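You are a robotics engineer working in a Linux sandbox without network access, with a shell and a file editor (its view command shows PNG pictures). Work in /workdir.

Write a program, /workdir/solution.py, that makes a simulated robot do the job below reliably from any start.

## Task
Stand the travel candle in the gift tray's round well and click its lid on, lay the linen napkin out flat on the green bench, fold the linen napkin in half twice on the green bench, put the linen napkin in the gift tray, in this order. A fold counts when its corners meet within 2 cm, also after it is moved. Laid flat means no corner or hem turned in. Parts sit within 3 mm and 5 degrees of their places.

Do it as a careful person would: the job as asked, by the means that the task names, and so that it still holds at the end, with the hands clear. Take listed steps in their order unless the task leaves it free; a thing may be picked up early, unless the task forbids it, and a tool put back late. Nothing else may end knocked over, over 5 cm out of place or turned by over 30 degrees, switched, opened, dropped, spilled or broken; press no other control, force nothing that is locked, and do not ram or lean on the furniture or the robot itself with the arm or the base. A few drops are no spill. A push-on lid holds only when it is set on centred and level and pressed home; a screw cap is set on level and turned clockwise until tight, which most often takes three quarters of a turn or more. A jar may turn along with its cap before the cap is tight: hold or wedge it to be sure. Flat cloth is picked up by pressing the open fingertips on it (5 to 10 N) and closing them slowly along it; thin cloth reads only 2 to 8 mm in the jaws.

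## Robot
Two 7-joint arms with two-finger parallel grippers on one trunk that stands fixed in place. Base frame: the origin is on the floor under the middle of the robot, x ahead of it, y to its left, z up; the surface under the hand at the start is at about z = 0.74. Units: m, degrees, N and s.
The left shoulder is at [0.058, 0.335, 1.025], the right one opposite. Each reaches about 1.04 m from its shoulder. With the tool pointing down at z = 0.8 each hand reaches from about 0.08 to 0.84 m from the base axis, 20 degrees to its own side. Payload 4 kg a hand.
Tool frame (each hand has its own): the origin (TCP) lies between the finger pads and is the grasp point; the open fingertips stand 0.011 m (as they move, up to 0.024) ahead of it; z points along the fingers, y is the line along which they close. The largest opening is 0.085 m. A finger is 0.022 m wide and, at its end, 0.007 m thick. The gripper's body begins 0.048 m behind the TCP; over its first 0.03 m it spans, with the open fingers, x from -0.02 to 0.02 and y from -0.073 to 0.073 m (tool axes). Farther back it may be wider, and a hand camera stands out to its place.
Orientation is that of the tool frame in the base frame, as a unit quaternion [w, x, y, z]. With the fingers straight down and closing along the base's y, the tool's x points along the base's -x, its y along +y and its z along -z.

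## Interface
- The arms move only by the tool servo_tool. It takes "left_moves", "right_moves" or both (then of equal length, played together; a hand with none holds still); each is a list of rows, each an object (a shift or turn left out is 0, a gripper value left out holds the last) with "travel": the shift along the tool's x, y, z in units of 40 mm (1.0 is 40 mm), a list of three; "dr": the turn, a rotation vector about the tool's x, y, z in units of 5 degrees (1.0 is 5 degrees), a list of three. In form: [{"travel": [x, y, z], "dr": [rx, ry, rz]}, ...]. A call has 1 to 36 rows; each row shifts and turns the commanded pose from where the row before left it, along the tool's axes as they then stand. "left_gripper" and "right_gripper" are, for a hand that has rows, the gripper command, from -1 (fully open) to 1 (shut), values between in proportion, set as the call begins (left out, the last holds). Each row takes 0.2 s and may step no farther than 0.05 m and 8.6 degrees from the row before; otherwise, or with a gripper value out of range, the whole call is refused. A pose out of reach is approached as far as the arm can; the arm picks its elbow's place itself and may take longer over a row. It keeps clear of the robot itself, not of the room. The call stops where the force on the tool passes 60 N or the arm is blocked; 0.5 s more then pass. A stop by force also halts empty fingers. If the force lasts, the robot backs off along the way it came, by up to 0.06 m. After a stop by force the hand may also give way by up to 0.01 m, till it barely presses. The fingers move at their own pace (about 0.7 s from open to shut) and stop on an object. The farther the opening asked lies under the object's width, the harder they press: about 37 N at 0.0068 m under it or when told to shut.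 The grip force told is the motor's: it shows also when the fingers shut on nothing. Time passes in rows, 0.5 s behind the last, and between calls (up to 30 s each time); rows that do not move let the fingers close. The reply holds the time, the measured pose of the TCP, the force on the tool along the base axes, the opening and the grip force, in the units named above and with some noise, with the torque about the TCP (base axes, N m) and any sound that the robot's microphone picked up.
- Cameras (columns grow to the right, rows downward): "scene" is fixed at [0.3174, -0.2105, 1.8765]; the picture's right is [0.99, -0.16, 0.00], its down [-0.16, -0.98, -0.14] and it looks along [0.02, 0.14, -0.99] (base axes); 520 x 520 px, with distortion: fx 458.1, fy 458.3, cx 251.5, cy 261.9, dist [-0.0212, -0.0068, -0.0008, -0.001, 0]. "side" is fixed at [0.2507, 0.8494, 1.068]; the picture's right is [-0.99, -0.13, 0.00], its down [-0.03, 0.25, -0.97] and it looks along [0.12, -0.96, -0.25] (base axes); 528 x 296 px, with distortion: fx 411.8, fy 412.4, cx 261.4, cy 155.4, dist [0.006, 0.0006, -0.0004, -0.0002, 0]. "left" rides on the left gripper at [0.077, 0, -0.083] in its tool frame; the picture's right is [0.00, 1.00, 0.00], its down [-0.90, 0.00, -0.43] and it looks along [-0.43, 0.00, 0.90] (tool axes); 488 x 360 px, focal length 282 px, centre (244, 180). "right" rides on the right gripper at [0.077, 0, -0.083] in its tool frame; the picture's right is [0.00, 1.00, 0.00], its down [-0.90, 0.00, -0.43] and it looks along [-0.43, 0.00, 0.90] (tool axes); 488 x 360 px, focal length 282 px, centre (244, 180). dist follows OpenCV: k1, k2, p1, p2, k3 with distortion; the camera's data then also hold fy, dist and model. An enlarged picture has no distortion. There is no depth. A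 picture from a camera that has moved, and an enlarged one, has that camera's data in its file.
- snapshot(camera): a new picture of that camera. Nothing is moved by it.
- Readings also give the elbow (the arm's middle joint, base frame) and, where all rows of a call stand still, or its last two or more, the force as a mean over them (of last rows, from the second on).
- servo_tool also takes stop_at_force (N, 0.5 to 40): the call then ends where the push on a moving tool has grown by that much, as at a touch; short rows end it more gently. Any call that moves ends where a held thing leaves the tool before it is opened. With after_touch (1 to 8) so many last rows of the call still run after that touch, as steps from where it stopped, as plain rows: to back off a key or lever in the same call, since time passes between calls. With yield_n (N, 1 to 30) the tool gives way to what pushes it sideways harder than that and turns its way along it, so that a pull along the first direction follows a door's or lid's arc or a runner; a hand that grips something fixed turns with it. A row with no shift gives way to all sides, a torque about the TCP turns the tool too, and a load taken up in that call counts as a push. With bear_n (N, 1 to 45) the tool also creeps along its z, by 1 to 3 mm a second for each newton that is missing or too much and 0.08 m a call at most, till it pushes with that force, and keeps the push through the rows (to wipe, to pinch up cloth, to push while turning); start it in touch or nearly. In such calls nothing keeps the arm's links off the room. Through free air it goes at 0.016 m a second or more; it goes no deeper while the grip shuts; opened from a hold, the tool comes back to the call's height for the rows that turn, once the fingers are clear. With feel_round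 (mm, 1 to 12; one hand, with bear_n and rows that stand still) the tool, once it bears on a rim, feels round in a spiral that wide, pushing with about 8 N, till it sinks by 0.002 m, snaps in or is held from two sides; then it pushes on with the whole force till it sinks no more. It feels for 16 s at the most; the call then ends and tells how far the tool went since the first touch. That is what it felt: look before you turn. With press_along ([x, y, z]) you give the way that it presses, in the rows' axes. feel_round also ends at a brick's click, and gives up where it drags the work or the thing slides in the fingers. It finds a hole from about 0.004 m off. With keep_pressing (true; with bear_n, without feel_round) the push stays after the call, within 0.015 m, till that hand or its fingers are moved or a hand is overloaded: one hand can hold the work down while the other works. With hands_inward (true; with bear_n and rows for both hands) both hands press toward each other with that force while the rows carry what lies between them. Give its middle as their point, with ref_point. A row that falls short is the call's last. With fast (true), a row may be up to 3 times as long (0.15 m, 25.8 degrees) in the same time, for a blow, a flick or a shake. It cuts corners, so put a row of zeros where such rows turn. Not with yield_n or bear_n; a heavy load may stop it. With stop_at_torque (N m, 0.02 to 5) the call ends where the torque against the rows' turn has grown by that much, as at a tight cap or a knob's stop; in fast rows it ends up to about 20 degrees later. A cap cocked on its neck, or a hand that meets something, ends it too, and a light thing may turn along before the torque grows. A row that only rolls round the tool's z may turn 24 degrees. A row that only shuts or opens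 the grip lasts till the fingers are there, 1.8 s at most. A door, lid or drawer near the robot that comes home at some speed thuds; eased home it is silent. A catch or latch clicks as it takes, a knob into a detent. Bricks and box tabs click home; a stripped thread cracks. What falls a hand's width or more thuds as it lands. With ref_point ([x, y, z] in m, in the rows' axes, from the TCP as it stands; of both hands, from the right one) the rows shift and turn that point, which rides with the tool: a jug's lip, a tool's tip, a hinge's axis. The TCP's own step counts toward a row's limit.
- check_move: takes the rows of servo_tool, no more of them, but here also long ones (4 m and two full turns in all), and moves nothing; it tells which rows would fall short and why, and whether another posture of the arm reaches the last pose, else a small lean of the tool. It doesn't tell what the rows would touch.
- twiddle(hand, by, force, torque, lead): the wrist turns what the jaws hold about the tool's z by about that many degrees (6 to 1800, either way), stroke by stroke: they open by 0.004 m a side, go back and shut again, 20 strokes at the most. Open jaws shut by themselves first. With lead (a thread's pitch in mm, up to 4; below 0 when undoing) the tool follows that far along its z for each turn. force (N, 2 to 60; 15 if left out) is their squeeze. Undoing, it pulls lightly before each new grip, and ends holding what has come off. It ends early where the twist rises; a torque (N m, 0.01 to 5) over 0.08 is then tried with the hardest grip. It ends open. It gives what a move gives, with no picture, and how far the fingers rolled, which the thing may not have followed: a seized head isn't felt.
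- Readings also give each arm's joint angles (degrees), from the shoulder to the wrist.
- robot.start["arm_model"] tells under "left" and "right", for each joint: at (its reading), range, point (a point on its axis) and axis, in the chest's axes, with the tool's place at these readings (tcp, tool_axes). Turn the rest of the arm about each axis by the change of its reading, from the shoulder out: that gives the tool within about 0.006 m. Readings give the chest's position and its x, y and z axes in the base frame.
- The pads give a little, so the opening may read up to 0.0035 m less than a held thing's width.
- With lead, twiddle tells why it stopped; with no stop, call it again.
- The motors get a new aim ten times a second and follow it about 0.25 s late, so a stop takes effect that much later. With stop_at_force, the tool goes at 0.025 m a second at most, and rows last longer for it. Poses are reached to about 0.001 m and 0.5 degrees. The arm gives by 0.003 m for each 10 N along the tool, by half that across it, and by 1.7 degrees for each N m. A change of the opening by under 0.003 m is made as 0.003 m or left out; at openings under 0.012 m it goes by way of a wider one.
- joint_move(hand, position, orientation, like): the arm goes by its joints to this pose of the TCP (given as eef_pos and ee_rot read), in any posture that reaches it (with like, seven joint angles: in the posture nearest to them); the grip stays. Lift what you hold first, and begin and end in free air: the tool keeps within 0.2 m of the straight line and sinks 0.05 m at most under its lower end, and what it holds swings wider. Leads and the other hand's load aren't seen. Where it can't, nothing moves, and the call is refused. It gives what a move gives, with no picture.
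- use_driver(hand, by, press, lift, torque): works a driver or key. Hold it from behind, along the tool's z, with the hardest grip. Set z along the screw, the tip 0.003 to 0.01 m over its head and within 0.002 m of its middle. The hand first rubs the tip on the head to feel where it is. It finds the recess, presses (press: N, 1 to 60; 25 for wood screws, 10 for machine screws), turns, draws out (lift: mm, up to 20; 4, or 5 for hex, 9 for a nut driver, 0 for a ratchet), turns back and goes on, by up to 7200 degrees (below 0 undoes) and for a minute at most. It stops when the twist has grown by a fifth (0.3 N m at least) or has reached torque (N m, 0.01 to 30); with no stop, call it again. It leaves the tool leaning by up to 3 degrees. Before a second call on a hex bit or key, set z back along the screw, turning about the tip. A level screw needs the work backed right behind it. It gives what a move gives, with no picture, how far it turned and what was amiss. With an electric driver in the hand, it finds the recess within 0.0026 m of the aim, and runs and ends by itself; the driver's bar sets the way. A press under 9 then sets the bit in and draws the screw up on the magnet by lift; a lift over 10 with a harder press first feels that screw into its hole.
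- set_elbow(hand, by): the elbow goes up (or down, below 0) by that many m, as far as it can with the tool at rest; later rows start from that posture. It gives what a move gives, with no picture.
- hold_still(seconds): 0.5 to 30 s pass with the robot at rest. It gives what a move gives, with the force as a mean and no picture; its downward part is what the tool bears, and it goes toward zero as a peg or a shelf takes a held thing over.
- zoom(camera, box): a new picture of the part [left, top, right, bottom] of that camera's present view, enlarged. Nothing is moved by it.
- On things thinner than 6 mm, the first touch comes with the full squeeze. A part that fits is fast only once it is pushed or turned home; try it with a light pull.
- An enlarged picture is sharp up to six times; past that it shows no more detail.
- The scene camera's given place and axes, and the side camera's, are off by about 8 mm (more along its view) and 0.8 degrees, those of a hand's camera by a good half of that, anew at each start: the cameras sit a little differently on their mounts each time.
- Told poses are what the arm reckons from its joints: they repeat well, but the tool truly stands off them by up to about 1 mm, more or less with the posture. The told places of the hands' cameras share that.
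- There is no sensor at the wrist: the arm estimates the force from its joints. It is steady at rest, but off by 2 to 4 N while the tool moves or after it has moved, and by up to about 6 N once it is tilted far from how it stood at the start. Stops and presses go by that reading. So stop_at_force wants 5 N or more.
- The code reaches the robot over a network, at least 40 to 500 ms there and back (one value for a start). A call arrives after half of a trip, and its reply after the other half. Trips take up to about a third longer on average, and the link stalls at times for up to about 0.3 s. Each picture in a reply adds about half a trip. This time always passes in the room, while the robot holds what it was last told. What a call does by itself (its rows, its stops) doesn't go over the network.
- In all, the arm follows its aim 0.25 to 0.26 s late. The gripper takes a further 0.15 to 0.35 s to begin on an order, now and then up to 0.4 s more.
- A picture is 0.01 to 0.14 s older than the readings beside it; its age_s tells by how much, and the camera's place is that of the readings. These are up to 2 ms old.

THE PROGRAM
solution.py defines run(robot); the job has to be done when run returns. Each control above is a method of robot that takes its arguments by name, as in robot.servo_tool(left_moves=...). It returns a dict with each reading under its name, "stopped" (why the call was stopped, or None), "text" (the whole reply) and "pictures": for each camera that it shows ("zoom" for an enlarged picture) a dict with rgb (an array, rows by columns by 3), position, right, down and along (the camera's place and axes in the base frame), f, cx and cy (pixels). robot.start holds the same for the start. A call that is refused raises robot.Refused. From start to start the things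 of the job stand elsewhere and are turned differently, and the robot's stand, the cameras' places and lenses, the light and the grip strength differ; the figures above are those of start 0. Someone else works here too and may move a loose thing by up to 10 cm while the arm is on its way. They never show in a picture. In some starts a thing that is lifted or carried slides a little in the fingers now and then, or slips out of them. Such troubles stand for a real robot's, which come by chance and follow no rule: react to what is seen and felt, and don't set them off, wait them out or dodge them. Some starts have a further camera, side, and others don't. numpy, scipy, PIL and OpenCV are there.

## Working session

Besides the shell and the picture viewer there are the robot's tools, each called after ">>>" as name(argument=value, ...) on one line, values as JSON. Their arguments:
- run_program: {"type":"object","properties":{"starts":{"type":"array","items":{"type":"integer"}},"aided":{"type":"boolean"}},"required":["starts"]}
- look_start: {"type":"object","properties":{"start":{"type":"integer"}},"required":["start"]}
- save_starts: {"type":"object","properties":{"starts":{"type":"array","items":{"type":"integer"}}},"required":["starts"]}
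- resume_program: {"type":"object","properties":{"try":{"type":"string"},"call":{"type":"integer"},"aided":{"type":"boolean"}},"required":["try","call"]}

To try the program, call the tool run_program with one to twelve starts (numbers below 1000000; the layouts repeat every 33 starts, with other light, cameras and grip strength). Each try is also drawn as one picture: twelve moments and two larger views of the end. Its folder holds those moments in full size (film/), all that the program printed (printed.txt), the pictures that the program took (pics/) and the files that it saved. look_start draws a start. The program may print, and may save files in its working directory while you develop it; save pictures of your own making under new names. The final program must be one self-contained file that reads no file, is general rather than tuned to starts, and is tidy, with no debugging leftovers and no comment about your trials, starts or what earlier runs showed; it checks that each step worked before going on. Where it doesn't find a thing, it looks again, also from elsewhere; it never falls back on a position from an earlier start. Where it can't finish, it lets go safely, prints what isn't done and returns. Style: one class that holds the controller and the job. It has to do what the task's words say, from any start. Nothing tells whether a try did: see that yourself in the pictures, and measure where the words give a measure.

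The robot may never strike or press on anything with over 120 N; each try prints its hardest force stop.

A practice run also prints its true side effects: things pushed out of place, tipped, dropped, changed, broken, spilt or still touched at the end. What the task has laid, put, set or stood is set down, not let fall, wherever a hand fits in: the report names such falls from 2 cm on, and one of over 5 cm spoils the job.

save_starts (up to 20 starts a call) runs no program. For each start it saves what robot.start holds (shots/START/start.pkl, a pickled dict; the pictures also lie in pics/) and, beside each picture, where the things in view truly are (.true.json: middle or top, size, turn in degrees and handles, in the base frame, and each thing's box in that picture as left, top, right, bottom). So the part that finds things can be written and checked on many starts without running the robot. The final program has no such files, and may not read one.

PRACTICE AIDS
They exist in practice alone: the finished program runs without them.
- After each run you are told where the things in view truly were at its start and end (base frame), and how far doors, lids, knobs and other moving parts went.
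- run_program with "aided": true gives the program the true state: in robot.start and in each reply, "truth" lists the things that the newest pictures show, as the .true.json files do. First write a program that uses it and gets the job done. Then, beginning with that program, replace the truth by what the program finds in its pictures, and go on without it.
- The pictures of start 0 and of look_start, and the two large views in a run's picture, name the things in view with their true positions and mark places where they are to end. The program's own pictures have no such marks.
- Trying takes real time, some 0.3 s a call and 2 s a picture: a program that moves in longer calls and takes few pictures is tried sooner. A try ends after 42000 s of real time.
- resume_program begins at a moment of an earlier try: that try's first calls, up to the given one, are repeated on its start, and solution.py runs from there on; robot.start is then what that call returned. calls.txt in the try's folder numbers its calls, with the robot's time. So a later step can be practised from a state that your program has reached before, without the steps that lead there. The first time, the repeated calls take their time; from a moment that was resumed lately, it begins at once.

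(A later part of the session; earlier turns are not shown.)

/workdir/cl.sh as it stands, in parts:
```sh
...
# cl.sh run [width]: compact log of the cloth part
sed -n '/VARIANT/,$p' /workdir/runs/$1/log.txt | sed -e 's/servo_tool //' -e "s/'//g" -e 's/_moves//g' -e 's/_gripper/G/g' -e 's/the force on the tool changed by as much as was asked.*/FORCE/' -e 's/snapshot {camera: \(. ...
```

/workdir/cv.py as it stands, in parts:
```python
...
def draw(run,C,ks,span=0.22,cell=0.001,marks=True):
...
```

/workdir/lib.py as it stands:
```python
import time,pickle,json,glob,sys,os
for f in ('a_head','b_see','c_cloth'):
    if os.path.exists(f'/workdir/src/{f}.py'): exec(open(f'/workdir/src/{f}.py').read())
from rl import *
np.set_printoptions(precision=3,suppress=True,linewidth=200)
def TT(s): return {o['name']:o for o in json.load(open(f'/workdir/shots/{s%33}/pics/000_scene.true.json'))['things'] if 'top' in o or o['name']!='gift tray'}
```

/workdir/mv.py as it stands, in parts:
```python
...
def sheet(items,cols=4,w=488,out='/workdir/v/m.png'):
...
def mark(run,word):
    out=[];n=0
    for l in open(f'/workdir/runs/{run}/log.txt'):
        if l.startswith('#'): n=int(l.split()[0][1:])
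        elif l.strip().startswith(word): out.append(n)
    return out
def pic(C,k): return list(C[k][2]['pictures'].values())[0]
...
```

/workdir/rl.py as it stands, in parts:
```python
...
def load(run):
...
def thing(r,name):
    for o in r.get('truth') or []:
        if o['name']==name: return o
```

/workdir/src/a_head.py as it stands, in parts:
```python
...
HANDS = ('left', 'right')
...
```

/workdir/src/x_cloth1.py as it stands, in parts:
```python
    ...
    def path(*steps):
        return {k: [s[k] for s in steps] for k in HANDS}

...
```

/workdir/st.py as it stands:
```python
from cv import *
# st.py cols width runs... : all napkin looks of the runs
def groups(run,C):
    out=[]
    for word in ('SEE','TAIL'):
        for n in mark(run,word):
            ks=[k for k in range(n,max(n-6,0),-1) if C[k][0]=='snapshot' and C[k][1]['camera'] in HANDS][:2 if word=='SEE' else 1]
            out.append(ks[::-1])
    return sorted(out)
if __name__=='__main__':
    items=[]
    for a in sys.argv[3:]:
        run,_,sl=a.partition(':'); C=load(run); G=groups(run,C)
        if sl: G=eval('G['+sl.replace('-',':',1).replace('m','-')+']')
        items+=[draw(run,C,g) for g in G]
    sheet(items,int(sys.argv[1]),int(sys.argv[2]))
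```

```bash
cd /workdir; cat > sm.sh <<'E'
#!/bin/bash
# sm.sh runs... : stage summary
for r in "$@"; do echo "== $r"; sed -n '/VARIANT/,$p' /workdir/runs/$r/log.txt | awk '/^#/{n=$1} /^    (VARIANT|EMPTY|STATE|half|CHOICE|LOST|FLAT|FOLD|DONE|MISS|TRAY|FIX|Runtime)/{sub(/^ +/,""); printf "%s %s; ", ($1=="STATE"||$1~/FOLD/)?n:"", substr($0,1,130)}' | sed -e 's/\(0\.[0-9][0-9][0-9]\)[0-9]*/\1/g; s/STATE //g; s/array//g; s/CHOICE [^ ]* [^ ]*/C/g; s/ 0\././g; s/  */ /g; s/ tray [^;]*//'; echo; done
E
chmod +x sm.sh; ./sm.sh 011_start{0,2,4,6,10,12,14,16,22,24,28,30}
```

```text
== 011_start0
 VARIANT two True along True; #110.139.212.064; C 0; half.090; #133.174.253.101; C 0; half.141; #152.290.302.078; C 0; half.111; #171.300.331.054; C -1; half.154; #192.327.333.025; C 1; half.163; #213.324.334.024; C -1; half.158; #235.323.334.022; C 1; half.158; #256.326.336.010; FLAT.331 (([0.32 ,.457,.333,.33 ,.462,.316]),.96,.754); #275 FOLD1 [0.170,.335].009 (([0.004,.334,.335,.336,.337,.004]),.51,.755); #295 FOLD2 [0.172,.174].015 (([0.004,.008,.017,.006,.017,.012]),.26,.758); DONE (([0.114,.11 ,.091,.028,.138,.116]),.26,.791); 
== 011_start2
 VARIANT two False along True; #118.154.254.060; C 0; half.148; #137.330.333.074; C -1; half.158; #159.325.338.020; C 1; half.158; #180.325.338.007; C -1; half.157; #201.324.338.018; C 1; half.155; #222.325.338.016; C -1; half.16; #244.314.338.011; C 1; half.159; #265.328.339.016; 
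== 011_start4
 VARIANT two True along False; #117.159.235.046; C 0; half.119; #136.257.266.043; C 0; half.112; #155.291.296.057; C -1; half.158; #176.326.334.023; C 1; half.159; #197.323.337.008; C -1; half.158; #219.318.337.019; C 1; half.156; #240.329.336.014; FLAT.332 (([0.324,.465,.334,.33 ,.463,.323]),.95,.757); #259 FOLD1 [0.169,.340].010 (([0.005,.337,.336,.335,.333,.002]),.51,.752); #279 FOLD2 [0.187,.204].032 (([0.074,.08 ,.026,.008,.091,.097]),.29,.772); #282.186.205.032; 
== 011_start6
 VARIANT two False along False; #105.151.204.068; C 0; half.101; #124.262.287.058; C 0; half.112; #143.273.298.067; C 0; half.117; #161.282.293.027; C 0; half.132; #179.268.326.055; C -1; half.150; #200.328.336.049; C 1; half.160; #221.325.342.020; C -1; half.156; #243.335.338.049; C 1; half.159; #264.322.346.018; 
== 011_start10
 VARIANT two True along True; #141.134.219.071; C 0; half.107; #160.299.301.067; C -1; half.162; #181.331.334.012; FLAT.332 (([0.325,.458,.331,.321,.459,.32 ]),.95,.758); #200 FOLD1 [0.168,.334].013 (([0.035,.326,.324,.323,.322,.007]),.5,.757); #220 FOLD2 [0.170,.170].012 (([0.02 ,.009,.007,.023,.024,.011]),.25,.766); DONE (([0.131,.136,.053,.072,.144,.124]),.26,.792); 
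== 011_start12
 VARIANT two True along True; #95.171.211.086; C 0; half.113; #114.255.277.053; C -1; half.129; #136.316.329.060; C 1; half.158; #157.323.334.015; C -1; half.155; #179.326.337.014; C 1; half.157; #200.328.337.020; C -1; half.150; #221.321.336.032; C 1; half.159; #242.329.340.012; FLAT.334 (([0.321,.465,.323,.33 ,.456,.329]),.94,.755); #261 FOLD1 [0.167,.339].014 (([0.019,.34 ,.328,.336,.325,.021]),.5,.77); #281 FOLD2 [0.193,.249].068 (([0.199,.161,.017,.059,.189,.148]),.34,.785); #284.192.251.070; 
== 011_start14
 VARIANT two False along True; #112.152.245.042; C 0; half.096; #135.237.269.102; C 0; half.088; #154.299.313.091; C -1; half.155; #175.324.334.014; FLAT.329 (([0.325,.451,.32 ,.32 ,.458,.32 ]),.91,.758); #195 FOLD1 [0.182,.336].014 (([0.337,.327,.061,.032,.324,.309]),.53,.772); #215 FOLD2 [0.199,.206].088 (([0.01 ,.052,.169,.054,.178,.158]),.27,.789); #218.197.208.089; C 0; half.125; #241.267.308.145; C 0; half.083; #259.271.320.066; 
== 011_start16
 VARIANT two True along True; #115.157.219.073; C 0; half.128; #134.269.286.077; C 0; half.100; #153.299.339.083; C -1; half.157; #174.334.337.025; C 1; half.155; #195.323.336.034; C -1; half.16; #217.321.341.015; C 1; half.158; #238.331.336.036; C -1; half.155; #260.325.339.018; 
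== 011_start22
 VARIANT two False along False; #95.159.208.047; C 0; half.101; #114.258.308.090; C -1; half.151; #136.33.331.035; C 1; half.157; #157.331.338.017; C -1; half.155; #179.328.339.025; C 1; half.155; #200.327.338.008; C -1; half.158; #222.326.339.02; C 1; half.158; #243.331.337.008; FLAT.334 (([0.327,.464,.333,.332,.463,.318]),.98,.751); #263 FOLD1 [0.174,.338].011 (([0.004,.338,.334,.336,.332,.009]),.5,.754); #283 FOLD2 [0.173,.256].075 (([0.149,.145,.02 ,.136,.146,.128]),.29,.778); #286.174.257.076; 
== 011_start24
 VARIANT two True along True; #104.161.233.053; C 0; half.117; #123.249.282.074; C -1; half.135; #145.268.326.048; C 0; LOST; #167.176.370.074; C 0; half.168; #190.143.333.068; C 0; half.131; #208.295.341.085; C -1; half.157; #229.335.337.010; FLAT.336 (([0.33 ,.472,.325,.331,.458,.329]),.96,.748); #248 FOLD1 [0.170,.344].012 (([0.334,.344,.01 ,.012,.324,.334]),.51,.753); #268 FOLD2 [0.188,.198].034 (([0.015,.048,.07 ,.042,.068,.027]),.28,.77); DONE (([0.177,.259,.252,.122,.099,.033]),.24,.789); 
== 011_start28
 VARIANT two True along True; #131.146.240.062; C 0; half.134; #155.294.319.122; C -1; half.140; #177.330.333.016; C 1; half.143; #198.313.334.023; C -1; half.157; #220.333.337.014; FLAT.335 (([0.322,.468,.326,.324,.447,.322]),.95,.754); #239 FOLD1 [0.171,.345].016 (([0.02 ,.345,.331,.327,.313,.029]),.52,.759); #259 FOLD2 [0.198,.283].086 (([0.213,.233,.05 ,.049,.225,.234]),.37,.786); #262.198.283.087; C 0; half.072; #281.234.267.054; C 0; half.112; #299.265.326.059; 
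== 011_start30
 VARIANT two True along True; #79.140.240.067; C 0; half.091; #98.236.315.050; C -1; half.154; #119.328.334.021; C 1; half.157; #140.324.337.016; C -1; half.159; #161.335.336.039; C 1; half.156; #182.325.338.015; C -1; EMPTY; #191.326.337.016; FLAT.332 (([0.322,.466,.324,.312,.446,.333]),.97,.753); #210 FOLD1 [0.177,.343].015 (([0.328,.325,.014,.042,.337,.336]),.52,.757); #230 FOLD2 [0.189,.216].062 (([0.025,.071,.096,.072,.1 ,.028]),.28,.772); #233.189.216.061; C 0; half.077; #252.191.212.066; 
```

```bash
cd /workdir; python st.py 7 280 011_start0:m7- 011_start10 011_start2:m7- 011_start4:m7- 011_start24:m7-
```

```text
(no output)
```

View /workdir/v/m.png

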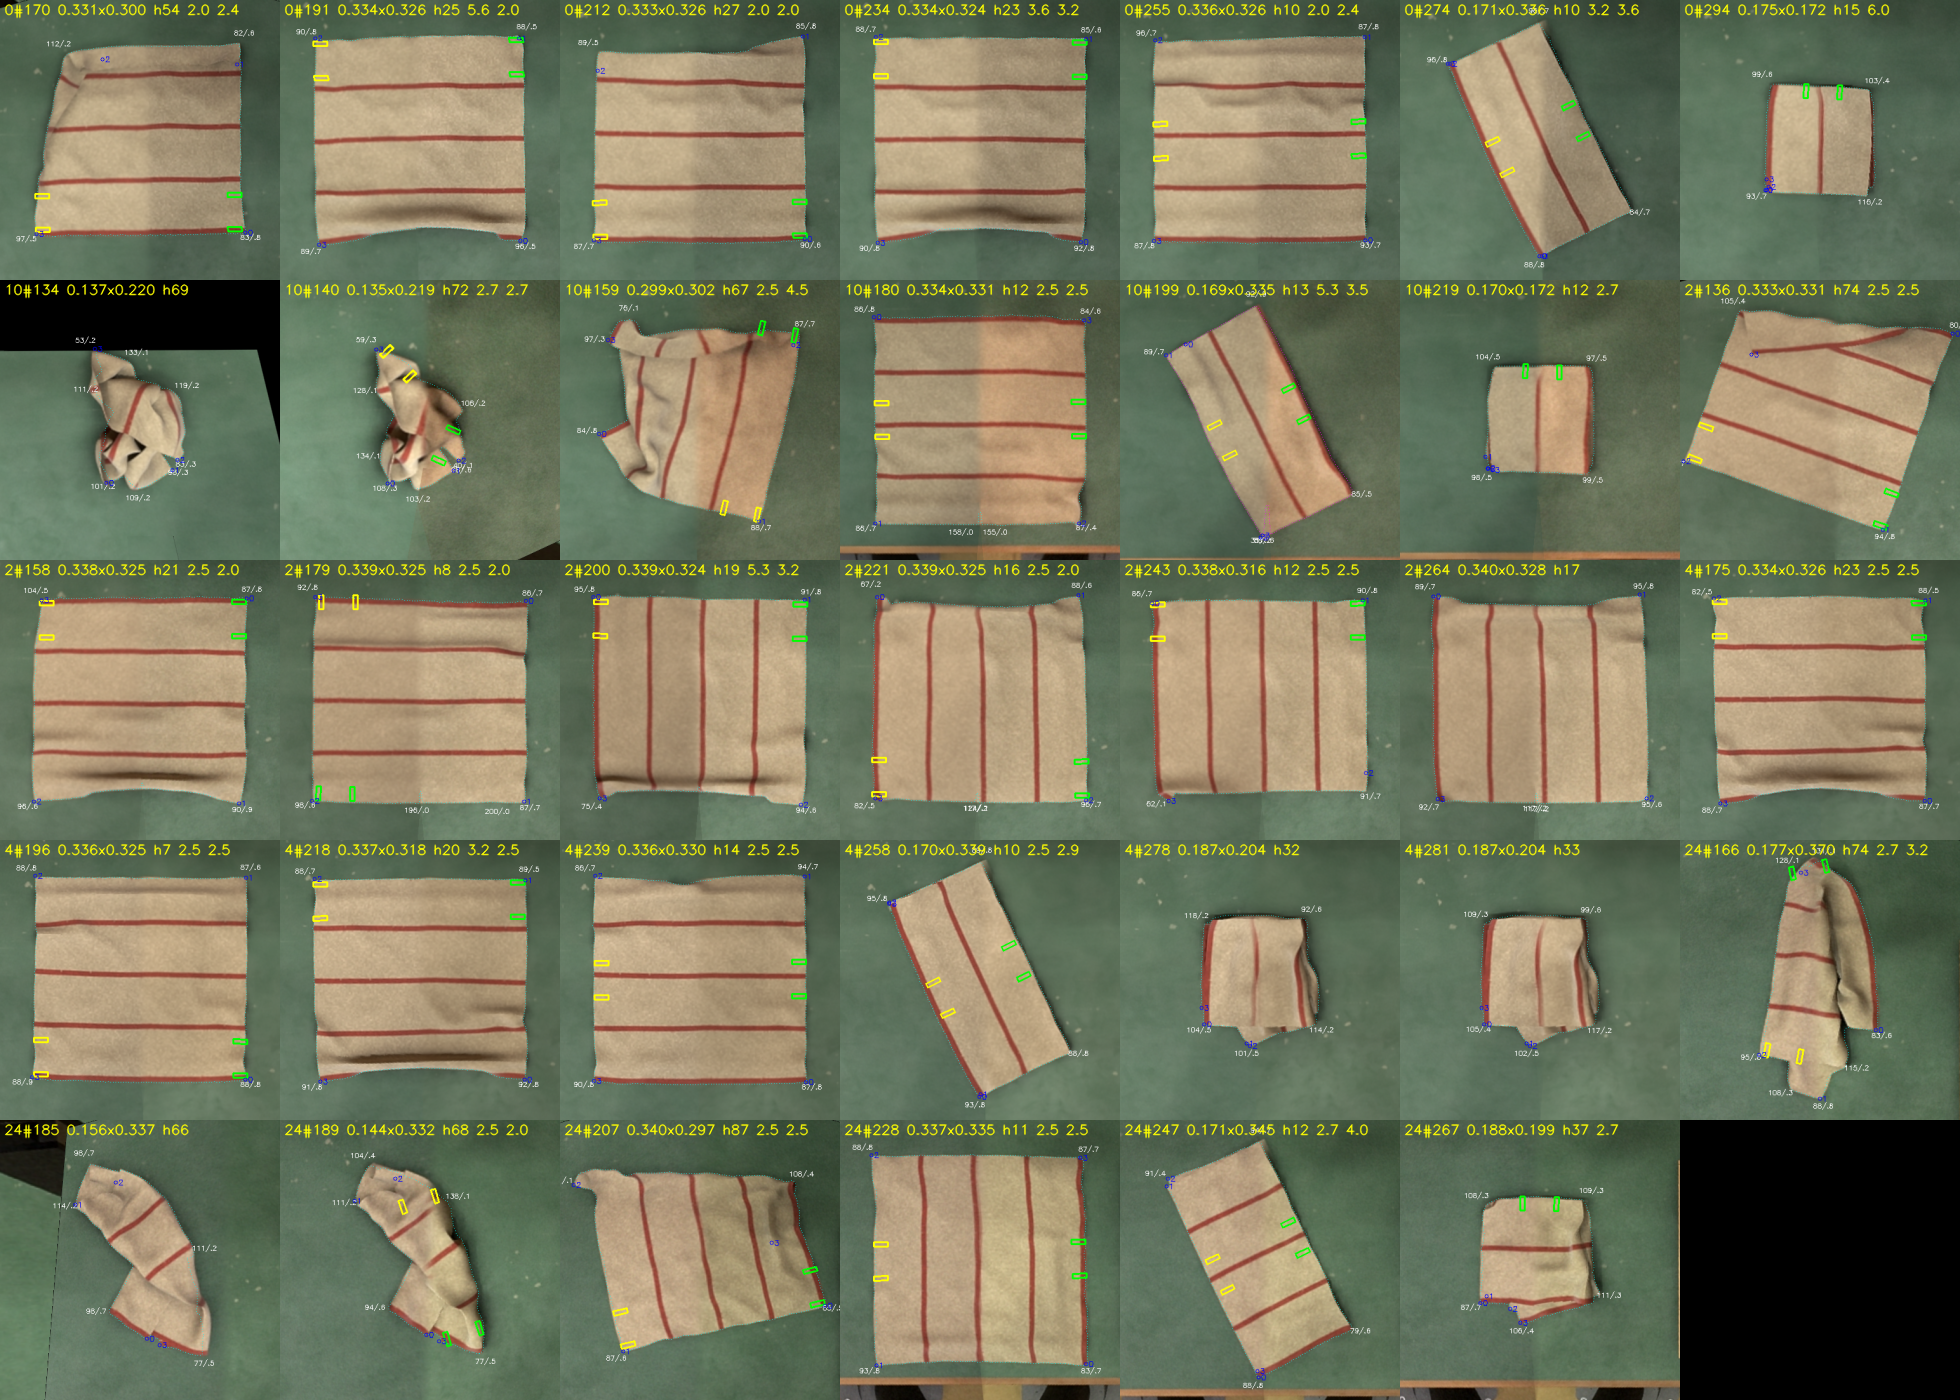

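```bash
cd /workdir; cat > /tmp/f2.py <<'E'
import sys; sys.path.insert(0,'/workdir')
from cv import *
items=[]
for s in (0,10,4,12,24,28,30,14,22):
    run=f'011_start{s}'; C=load(run); a=mark(run,'FOLD1')[0]; b=mark(run,'FOLD2')[0]; f=mark(run,'FLAT')[0]
    for lo,hi,tag in ((f,a,'f1'),(a,b,'f2'),(b,len(C)-1,'tr')):
        if tag=='tr' and s not in (0,10,24): continue
        k=[k for k in range(lo,hi) if C[k][1].get('right_gripper')==1][0]
        hs=[h for h in HANDS if h+'_moves' in C[k][1]]
        print(s,tag,'dt',round(C[k][2]['time_s']-C[k-1][2]['time_s'],1),[(h[0],C[k-1][2][h+'_wrist_force'][2],C[k][2][h+'_wrist_force'][2],round(C[k-1][2][h+'_eef_pos'][2]*1e3-740,1),round(C[k][2][h+'_eef_pos'][2]*1e3-740,1),C[k][2][h+'_width']*1e3,C[k+1][2][h+'_width']*1e3,C[k+1][2][h+'_grasp_force']) for h in hs], thing(C[k+2][2],'linen napkin') and [round(c[2]*1e3-740) for c in thing(C[k+2][2],'linen napkin')['own_corners']])
        if tag=='f2': items+=[(f'{s} {tag} {j}',pic(C,j)['rgb']) for j in range(k,hi-2) if C[j][0]=='snapshot'][:2]
        if tag=='tr': items+=[(f'{s} {tag} {j}',pic(C,j)['rgb']) for j in range(k,hi+1) if C[j][0]=='snapshot' and C[j][1]['camera']!='scene']
sheet(items,5,390)
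E
python /tmp/f2.py
```

```text
0 f1 dt 5.9 [('l', 8.5, 8.9, 22.6, 25.3, 2.0, 2.0, 14.0), ('r', 8.5, 7.2, 23.3, 25.6, 2.4, 2.4, 8.3)] [31, 31, 29, 31]
0 f2 dt 5.9 [('l', 8.1, 6.8, 23.8, 26.7, 3.2, 3.2, 36.6), ('r', 9.2, 7.6, 24.1, 26.8, 3.6, 3.2, 11.6)] [37, 33, 36, 36]
0 tr dt 2.9 [('r', 7.7, 10.1, 25.5, 29.3, 6.0, 2.0, 9.5)] [70, 1, 1, 14]
10 f1 dt 6.1 [('l', 7.4, 8.0, 23.2, 25.7, 2.5, 2.5, 7.1), ('r', 9.4, 7.9, 22.5, 25.6, 2.5, 2.5, 5.3)] [30, 31, 33, 30]
10 f2 dt 2.9 [('l', 7.9, 8.3, 24.6, 27.4, 5.3, 4.7, 14.3), ('r', 7.9, 8.2, 23.8, 26.5, 3.5, 3.2, 23.1)] [32, 33, 42, 36]
10 tr dt 3.1 [('r', 8.1, 8.3, 24.6, 28.1, 2.7, 1.5, 24.1)] [1, 11, 77, 9]
4 f1 dt 5.8 [('l', 7.4, 7.7, 22.5, 25.3, 2.5, 2.5, 8.1), ('r', 8.6, 8.3, 23.3, 26.1, 2.5, 2.5, 5.2)] [31, 33, 29, 32]
4 f2 dt 5.8 [('l', 8.3, 8.6, 24.0, 26.8, 2.5, 2.5, 9.0), ('r', 8.8, 8.4, 24.7, 27.1, 2.9, 2.9, 31.6)] [36, 3, 1, 39]
12 f1 dt 3.1 [('l', 8.7, 8.3, 22.7, 25.4, 1.9, 1.9, 36.8), ('r', 7.6, 8.1, 22.8, 25.1, 1.9, 1.9, 25.1)] [30, 32, 32, 34]
12 f2 dt 5.9 [('l', 7.2, 8.1, 23.2, 25.9, 2.8, 2.5, 4.2), ('r', 7.2, 7.7, 23.9, 26.3, 2.8, 1.9, 5.6)] [39, 1, 1, 42]
24 f1 dt 6.1 [('l', 8.2, 8.9, 22.2, 24.8, 2.5, 2.5, 8.9), ('r', 7.9, 7.8, 22.7, 25.3, 2.5, 2.5, 5.9)] [32, 32, 34, 33]
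24 f2 dt 6.1 [('l', 7.6, 8.4, 23.6, 26.2, 2.7, 2.0, 6.8), ('r', 8.6, 8.2, 23.6, 26.3, 4.0, 4.0, 7.9)] [39, 38, 1, 2]
24 tr dt 6.0 [('r', 8.1, 8.6, 24.1, 26.1, 2.7, 2.0, 27.9)] [74, 22, 1, 1]
28 f1 dt 5.9 [('l', 8.3, 8.3, 22.7, 25.3, 1.9, 1.9, 35.2), ('r', 8.4, 7.9, 22.4, 25.0, 1.9, 1.9, 13.6)] [33, 36, 33, 32]
28 f2 dt 5.9 [('l', 9.3, 8.7, 23.6, 26.1, 1.9, 1.9, 11.2), ('r', 8.2, 8.1, 23.1, 25.8, 1.9, 1.9, 11.2)] [17, 1, 1, 57]
30 f1 dt 6.0 [('l', 7.4, 8.3, 22.7, 25.5, 1.9, 1.9, 10.1), ('r', 8.4, 7.0, 22.9, 25.6, 2.5, 2.5, 4.0)] [29, 56, 13, 35]
30 f2 dt 6.0 [('l', 7.4, 7.6, 23.5, 26.4, 1.9, 1.9, 8.0), ('r', 8.6, 8.2, 23.9, 26.8, 2.8, 2.8, 24.9)] [38, 45, 1, 1]
14 f1 dt 6.0 [('l', 7.6, 7.8, 23.1, 25.8, 1.9, 1.9, 10.9), ('r', 8.7, 8.6, 22.5, 25.1, 1.9, 1.9, 37.5)] [10, 32, 33, 44]
14 f2 dt 2.8 [('r', 8.2, 8.7, 22.9, 25.5, 1.9, 1.6, 34.2)] [27, 25, 3, 1]
22 f1 dt 5.8 [('l', 7.6, 8.0, 22.7, 25.3, 6.4, 1.7, 36.2), ('r', 7.8, 7.9, 22.7, 25.3, 2.5, 2.5, 5.7)] [32, 33, 26, 26]
22 f2 dt 5.8 [('r', 8.4, 7.5, 23.2, 25.6, 2.0, 2.0, 13.0)] [31, 8, 1, 34]
```

View /workdir/v/m.png

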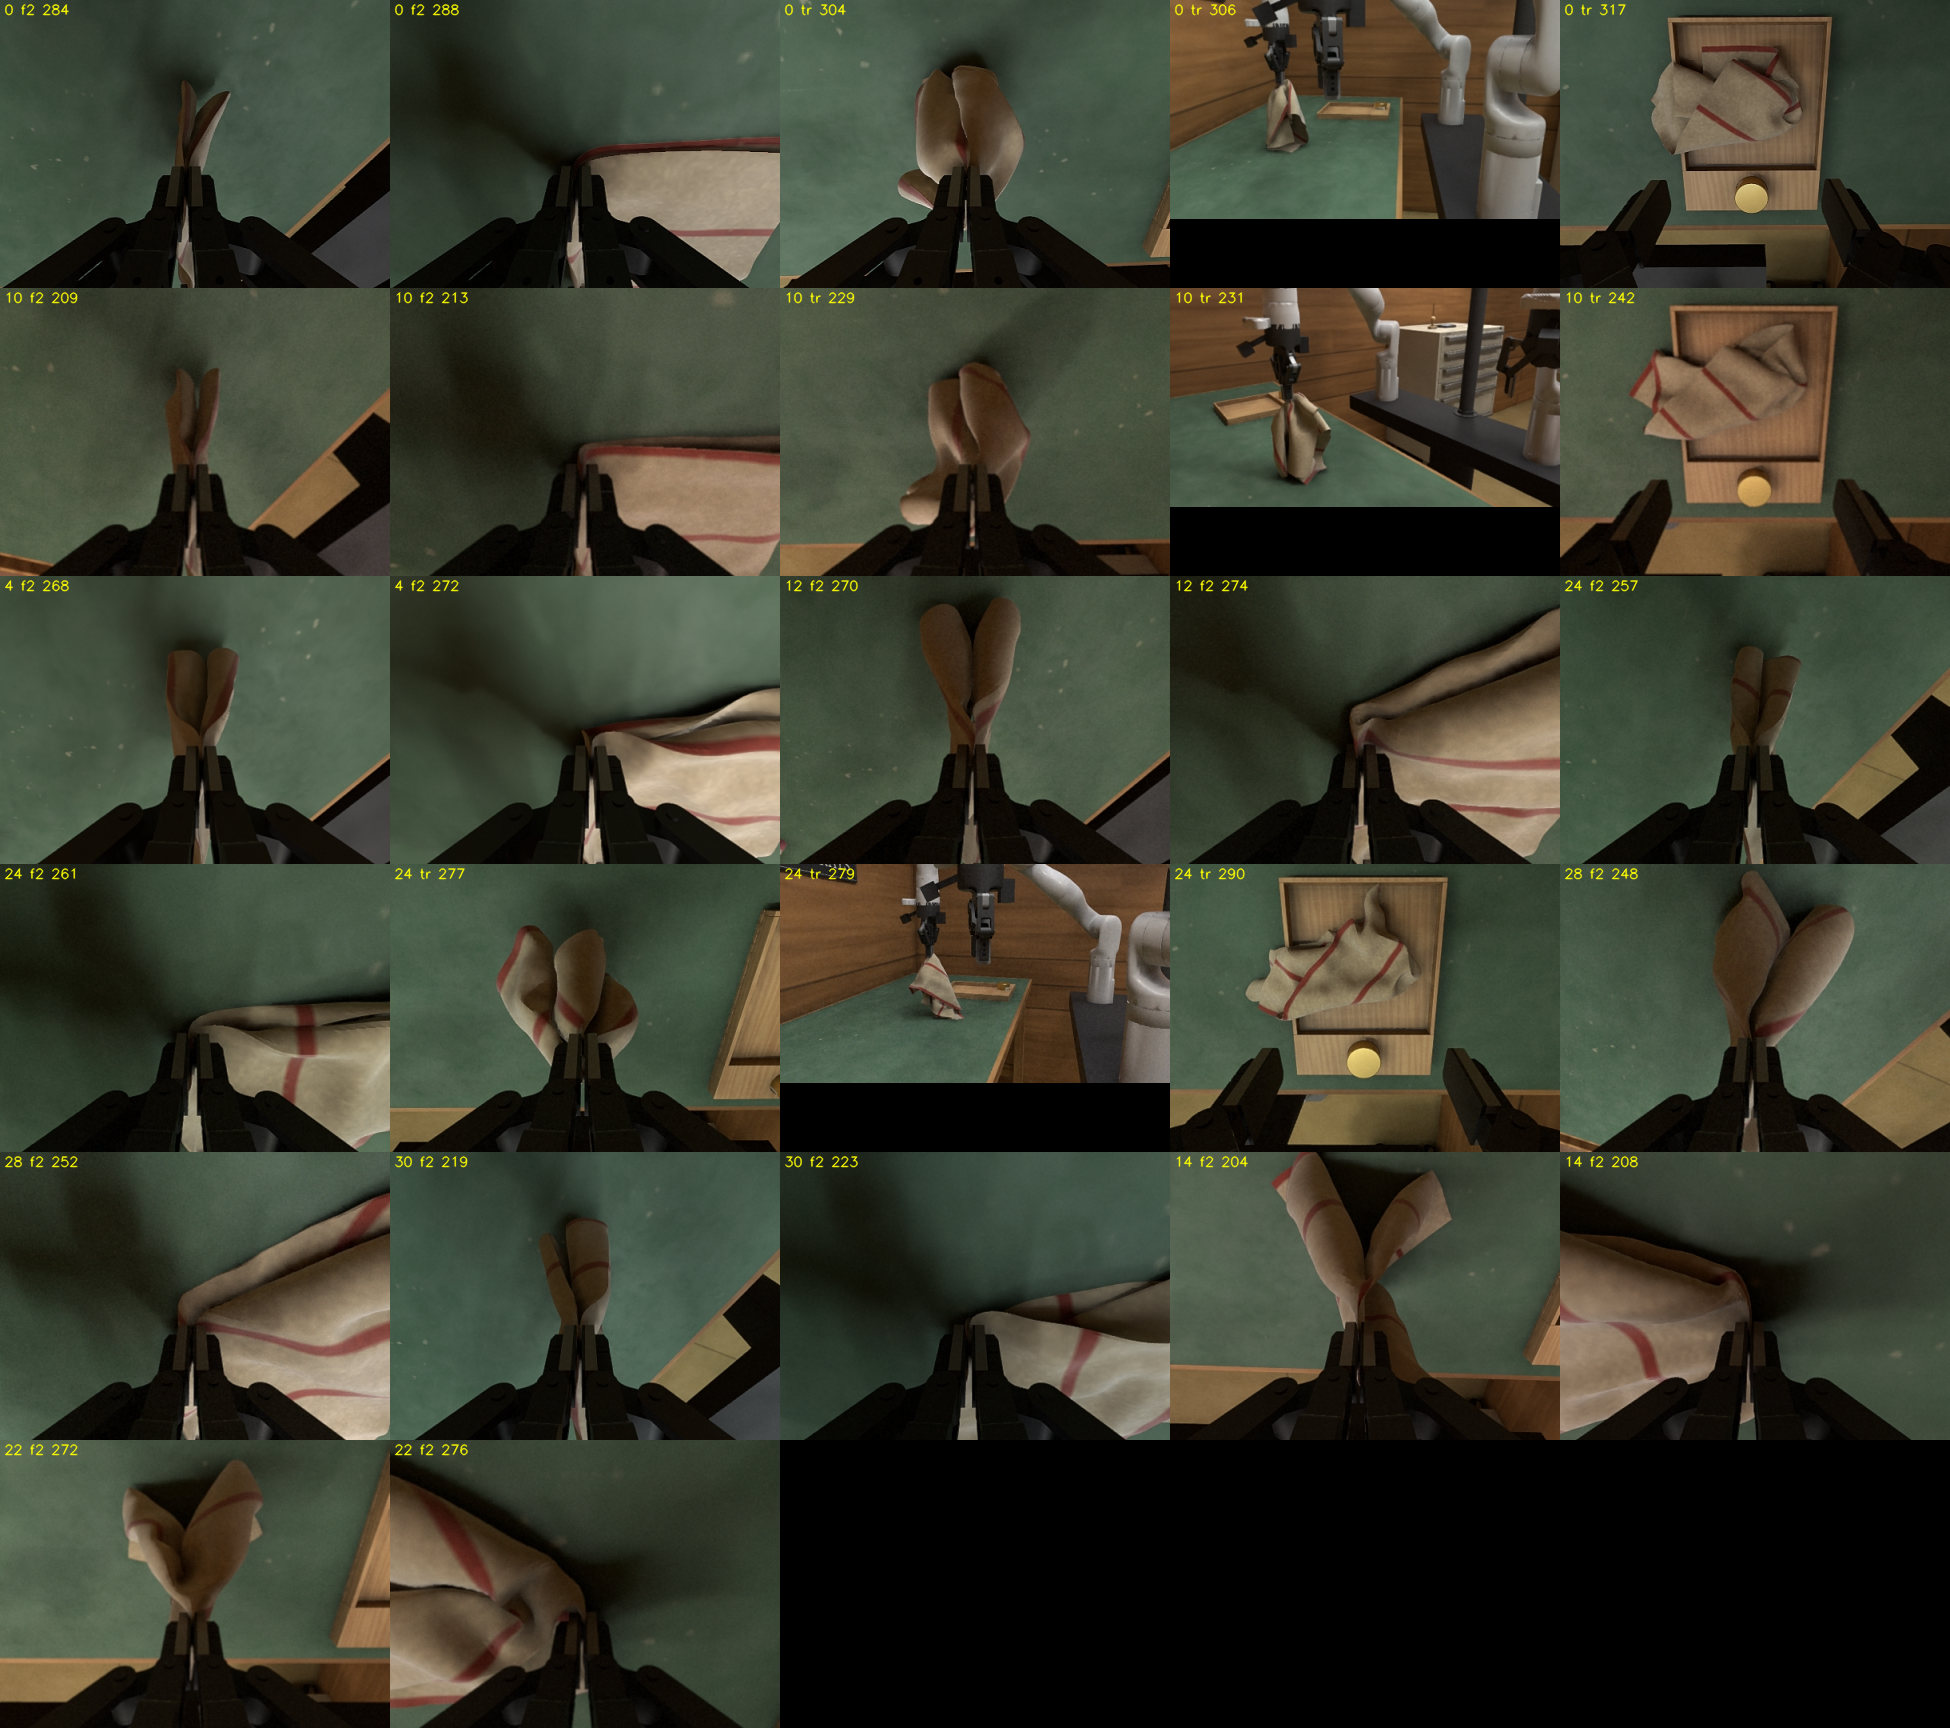

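```bash
cd /workdir; cat > /tmp/f1.py <<'E'
import sys; sys.path.insert(0,'/workdir')
from cv import *
from st import groups
items=[]
for s in (0,10,4,12,24,28,30,14):
    run=f'011_start{s}'; C=load(run); a=mark(run,'FOLD1')[0]; g=[g for g in groups(run,C) if g[0]<=a][-1]
    items.append(draw(run,C,g,0.19,0.0008))
    print(s,np.array(thing(C[g[0]][2],'linen napkin')['own_corners']).tolist(), [ (k,C[k][2]['left_moment'],C[k][2]['right_moment']) for k in range(a,a+8) if 'bear_n' in C[k][1]][:1])
sheet(items,4,475)
E
python /tmp/f1.py
```

```text
0 [[0.352, 0.008, 0.742], [0.352, 0.004, 0.741], [0.655, 0.149, 0.741], [0.655, 0.152, 0.744]] [(281, [-0.03, 0.19, -0.01], [-0.27, 0.14, 0.16])]
10 [[0.692, 0.128, 0.741], [0.675, 0.159, 0.741], [0.388, 0.01, 0.748], [0.391, 0.007, 0.743]] [(206, [-0.01, 0.08, -0.03], [-0.25, 0.14, -0.01])]
4 [[0.351, 0.008, 0.744], [0.355, 0.006, 0.743], [0.657, 0.15, 0.741], [0.655, 0.15, 0.741]] [(265, [0.15, 0.1, 0.06], [0.01, 0.16, -0.02])]
12 [[0.357, 0.001, 0.741], [0.368, -0.015, 0.741], [0.673, 0.127, 0.741], [0.655, 0.138, 0.741]] [(267, [-0.07, 0.12, -0.04], [-0.11, 0.03, -0.14])]
24 [[0.375, 0.007, 0.741], [0.676, 0.152, 0.741], [0.688, 0.15, 0.741], [0.385, 0.009, 0.741]] [(254, [-0.19, 0.24, -0.08], [0.11, 0.26, -0.02])]
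28 [[0.487, 0.009, 0.741], [0.507, 0.009, 0.741], [0.81, 0.131, 0.741], [0.787, 0.149, 0.741]] [(245, [0.33, 0.44, 0.13], [-0.45, 0.43, 0.15])]
30 [[0.39, 0.016, 0.742], [0.698, 0.127, 0.752], [0.68, 0.163, 0.741], [0.385, 0.003, 0.741]] [(216, [-0.18, 0.17, 0.04], [0.1, 0.06, -0.01])]
14 [[0.517, 0.158, 0.741], [0.536, -0.178, 0.741], [0.565, -0.165, 0.742], [0.576, 0.144, 0.741]] [(201, [-0.19, -0.07, -0.05], [-0.2, -0.15, -0.03])]
```

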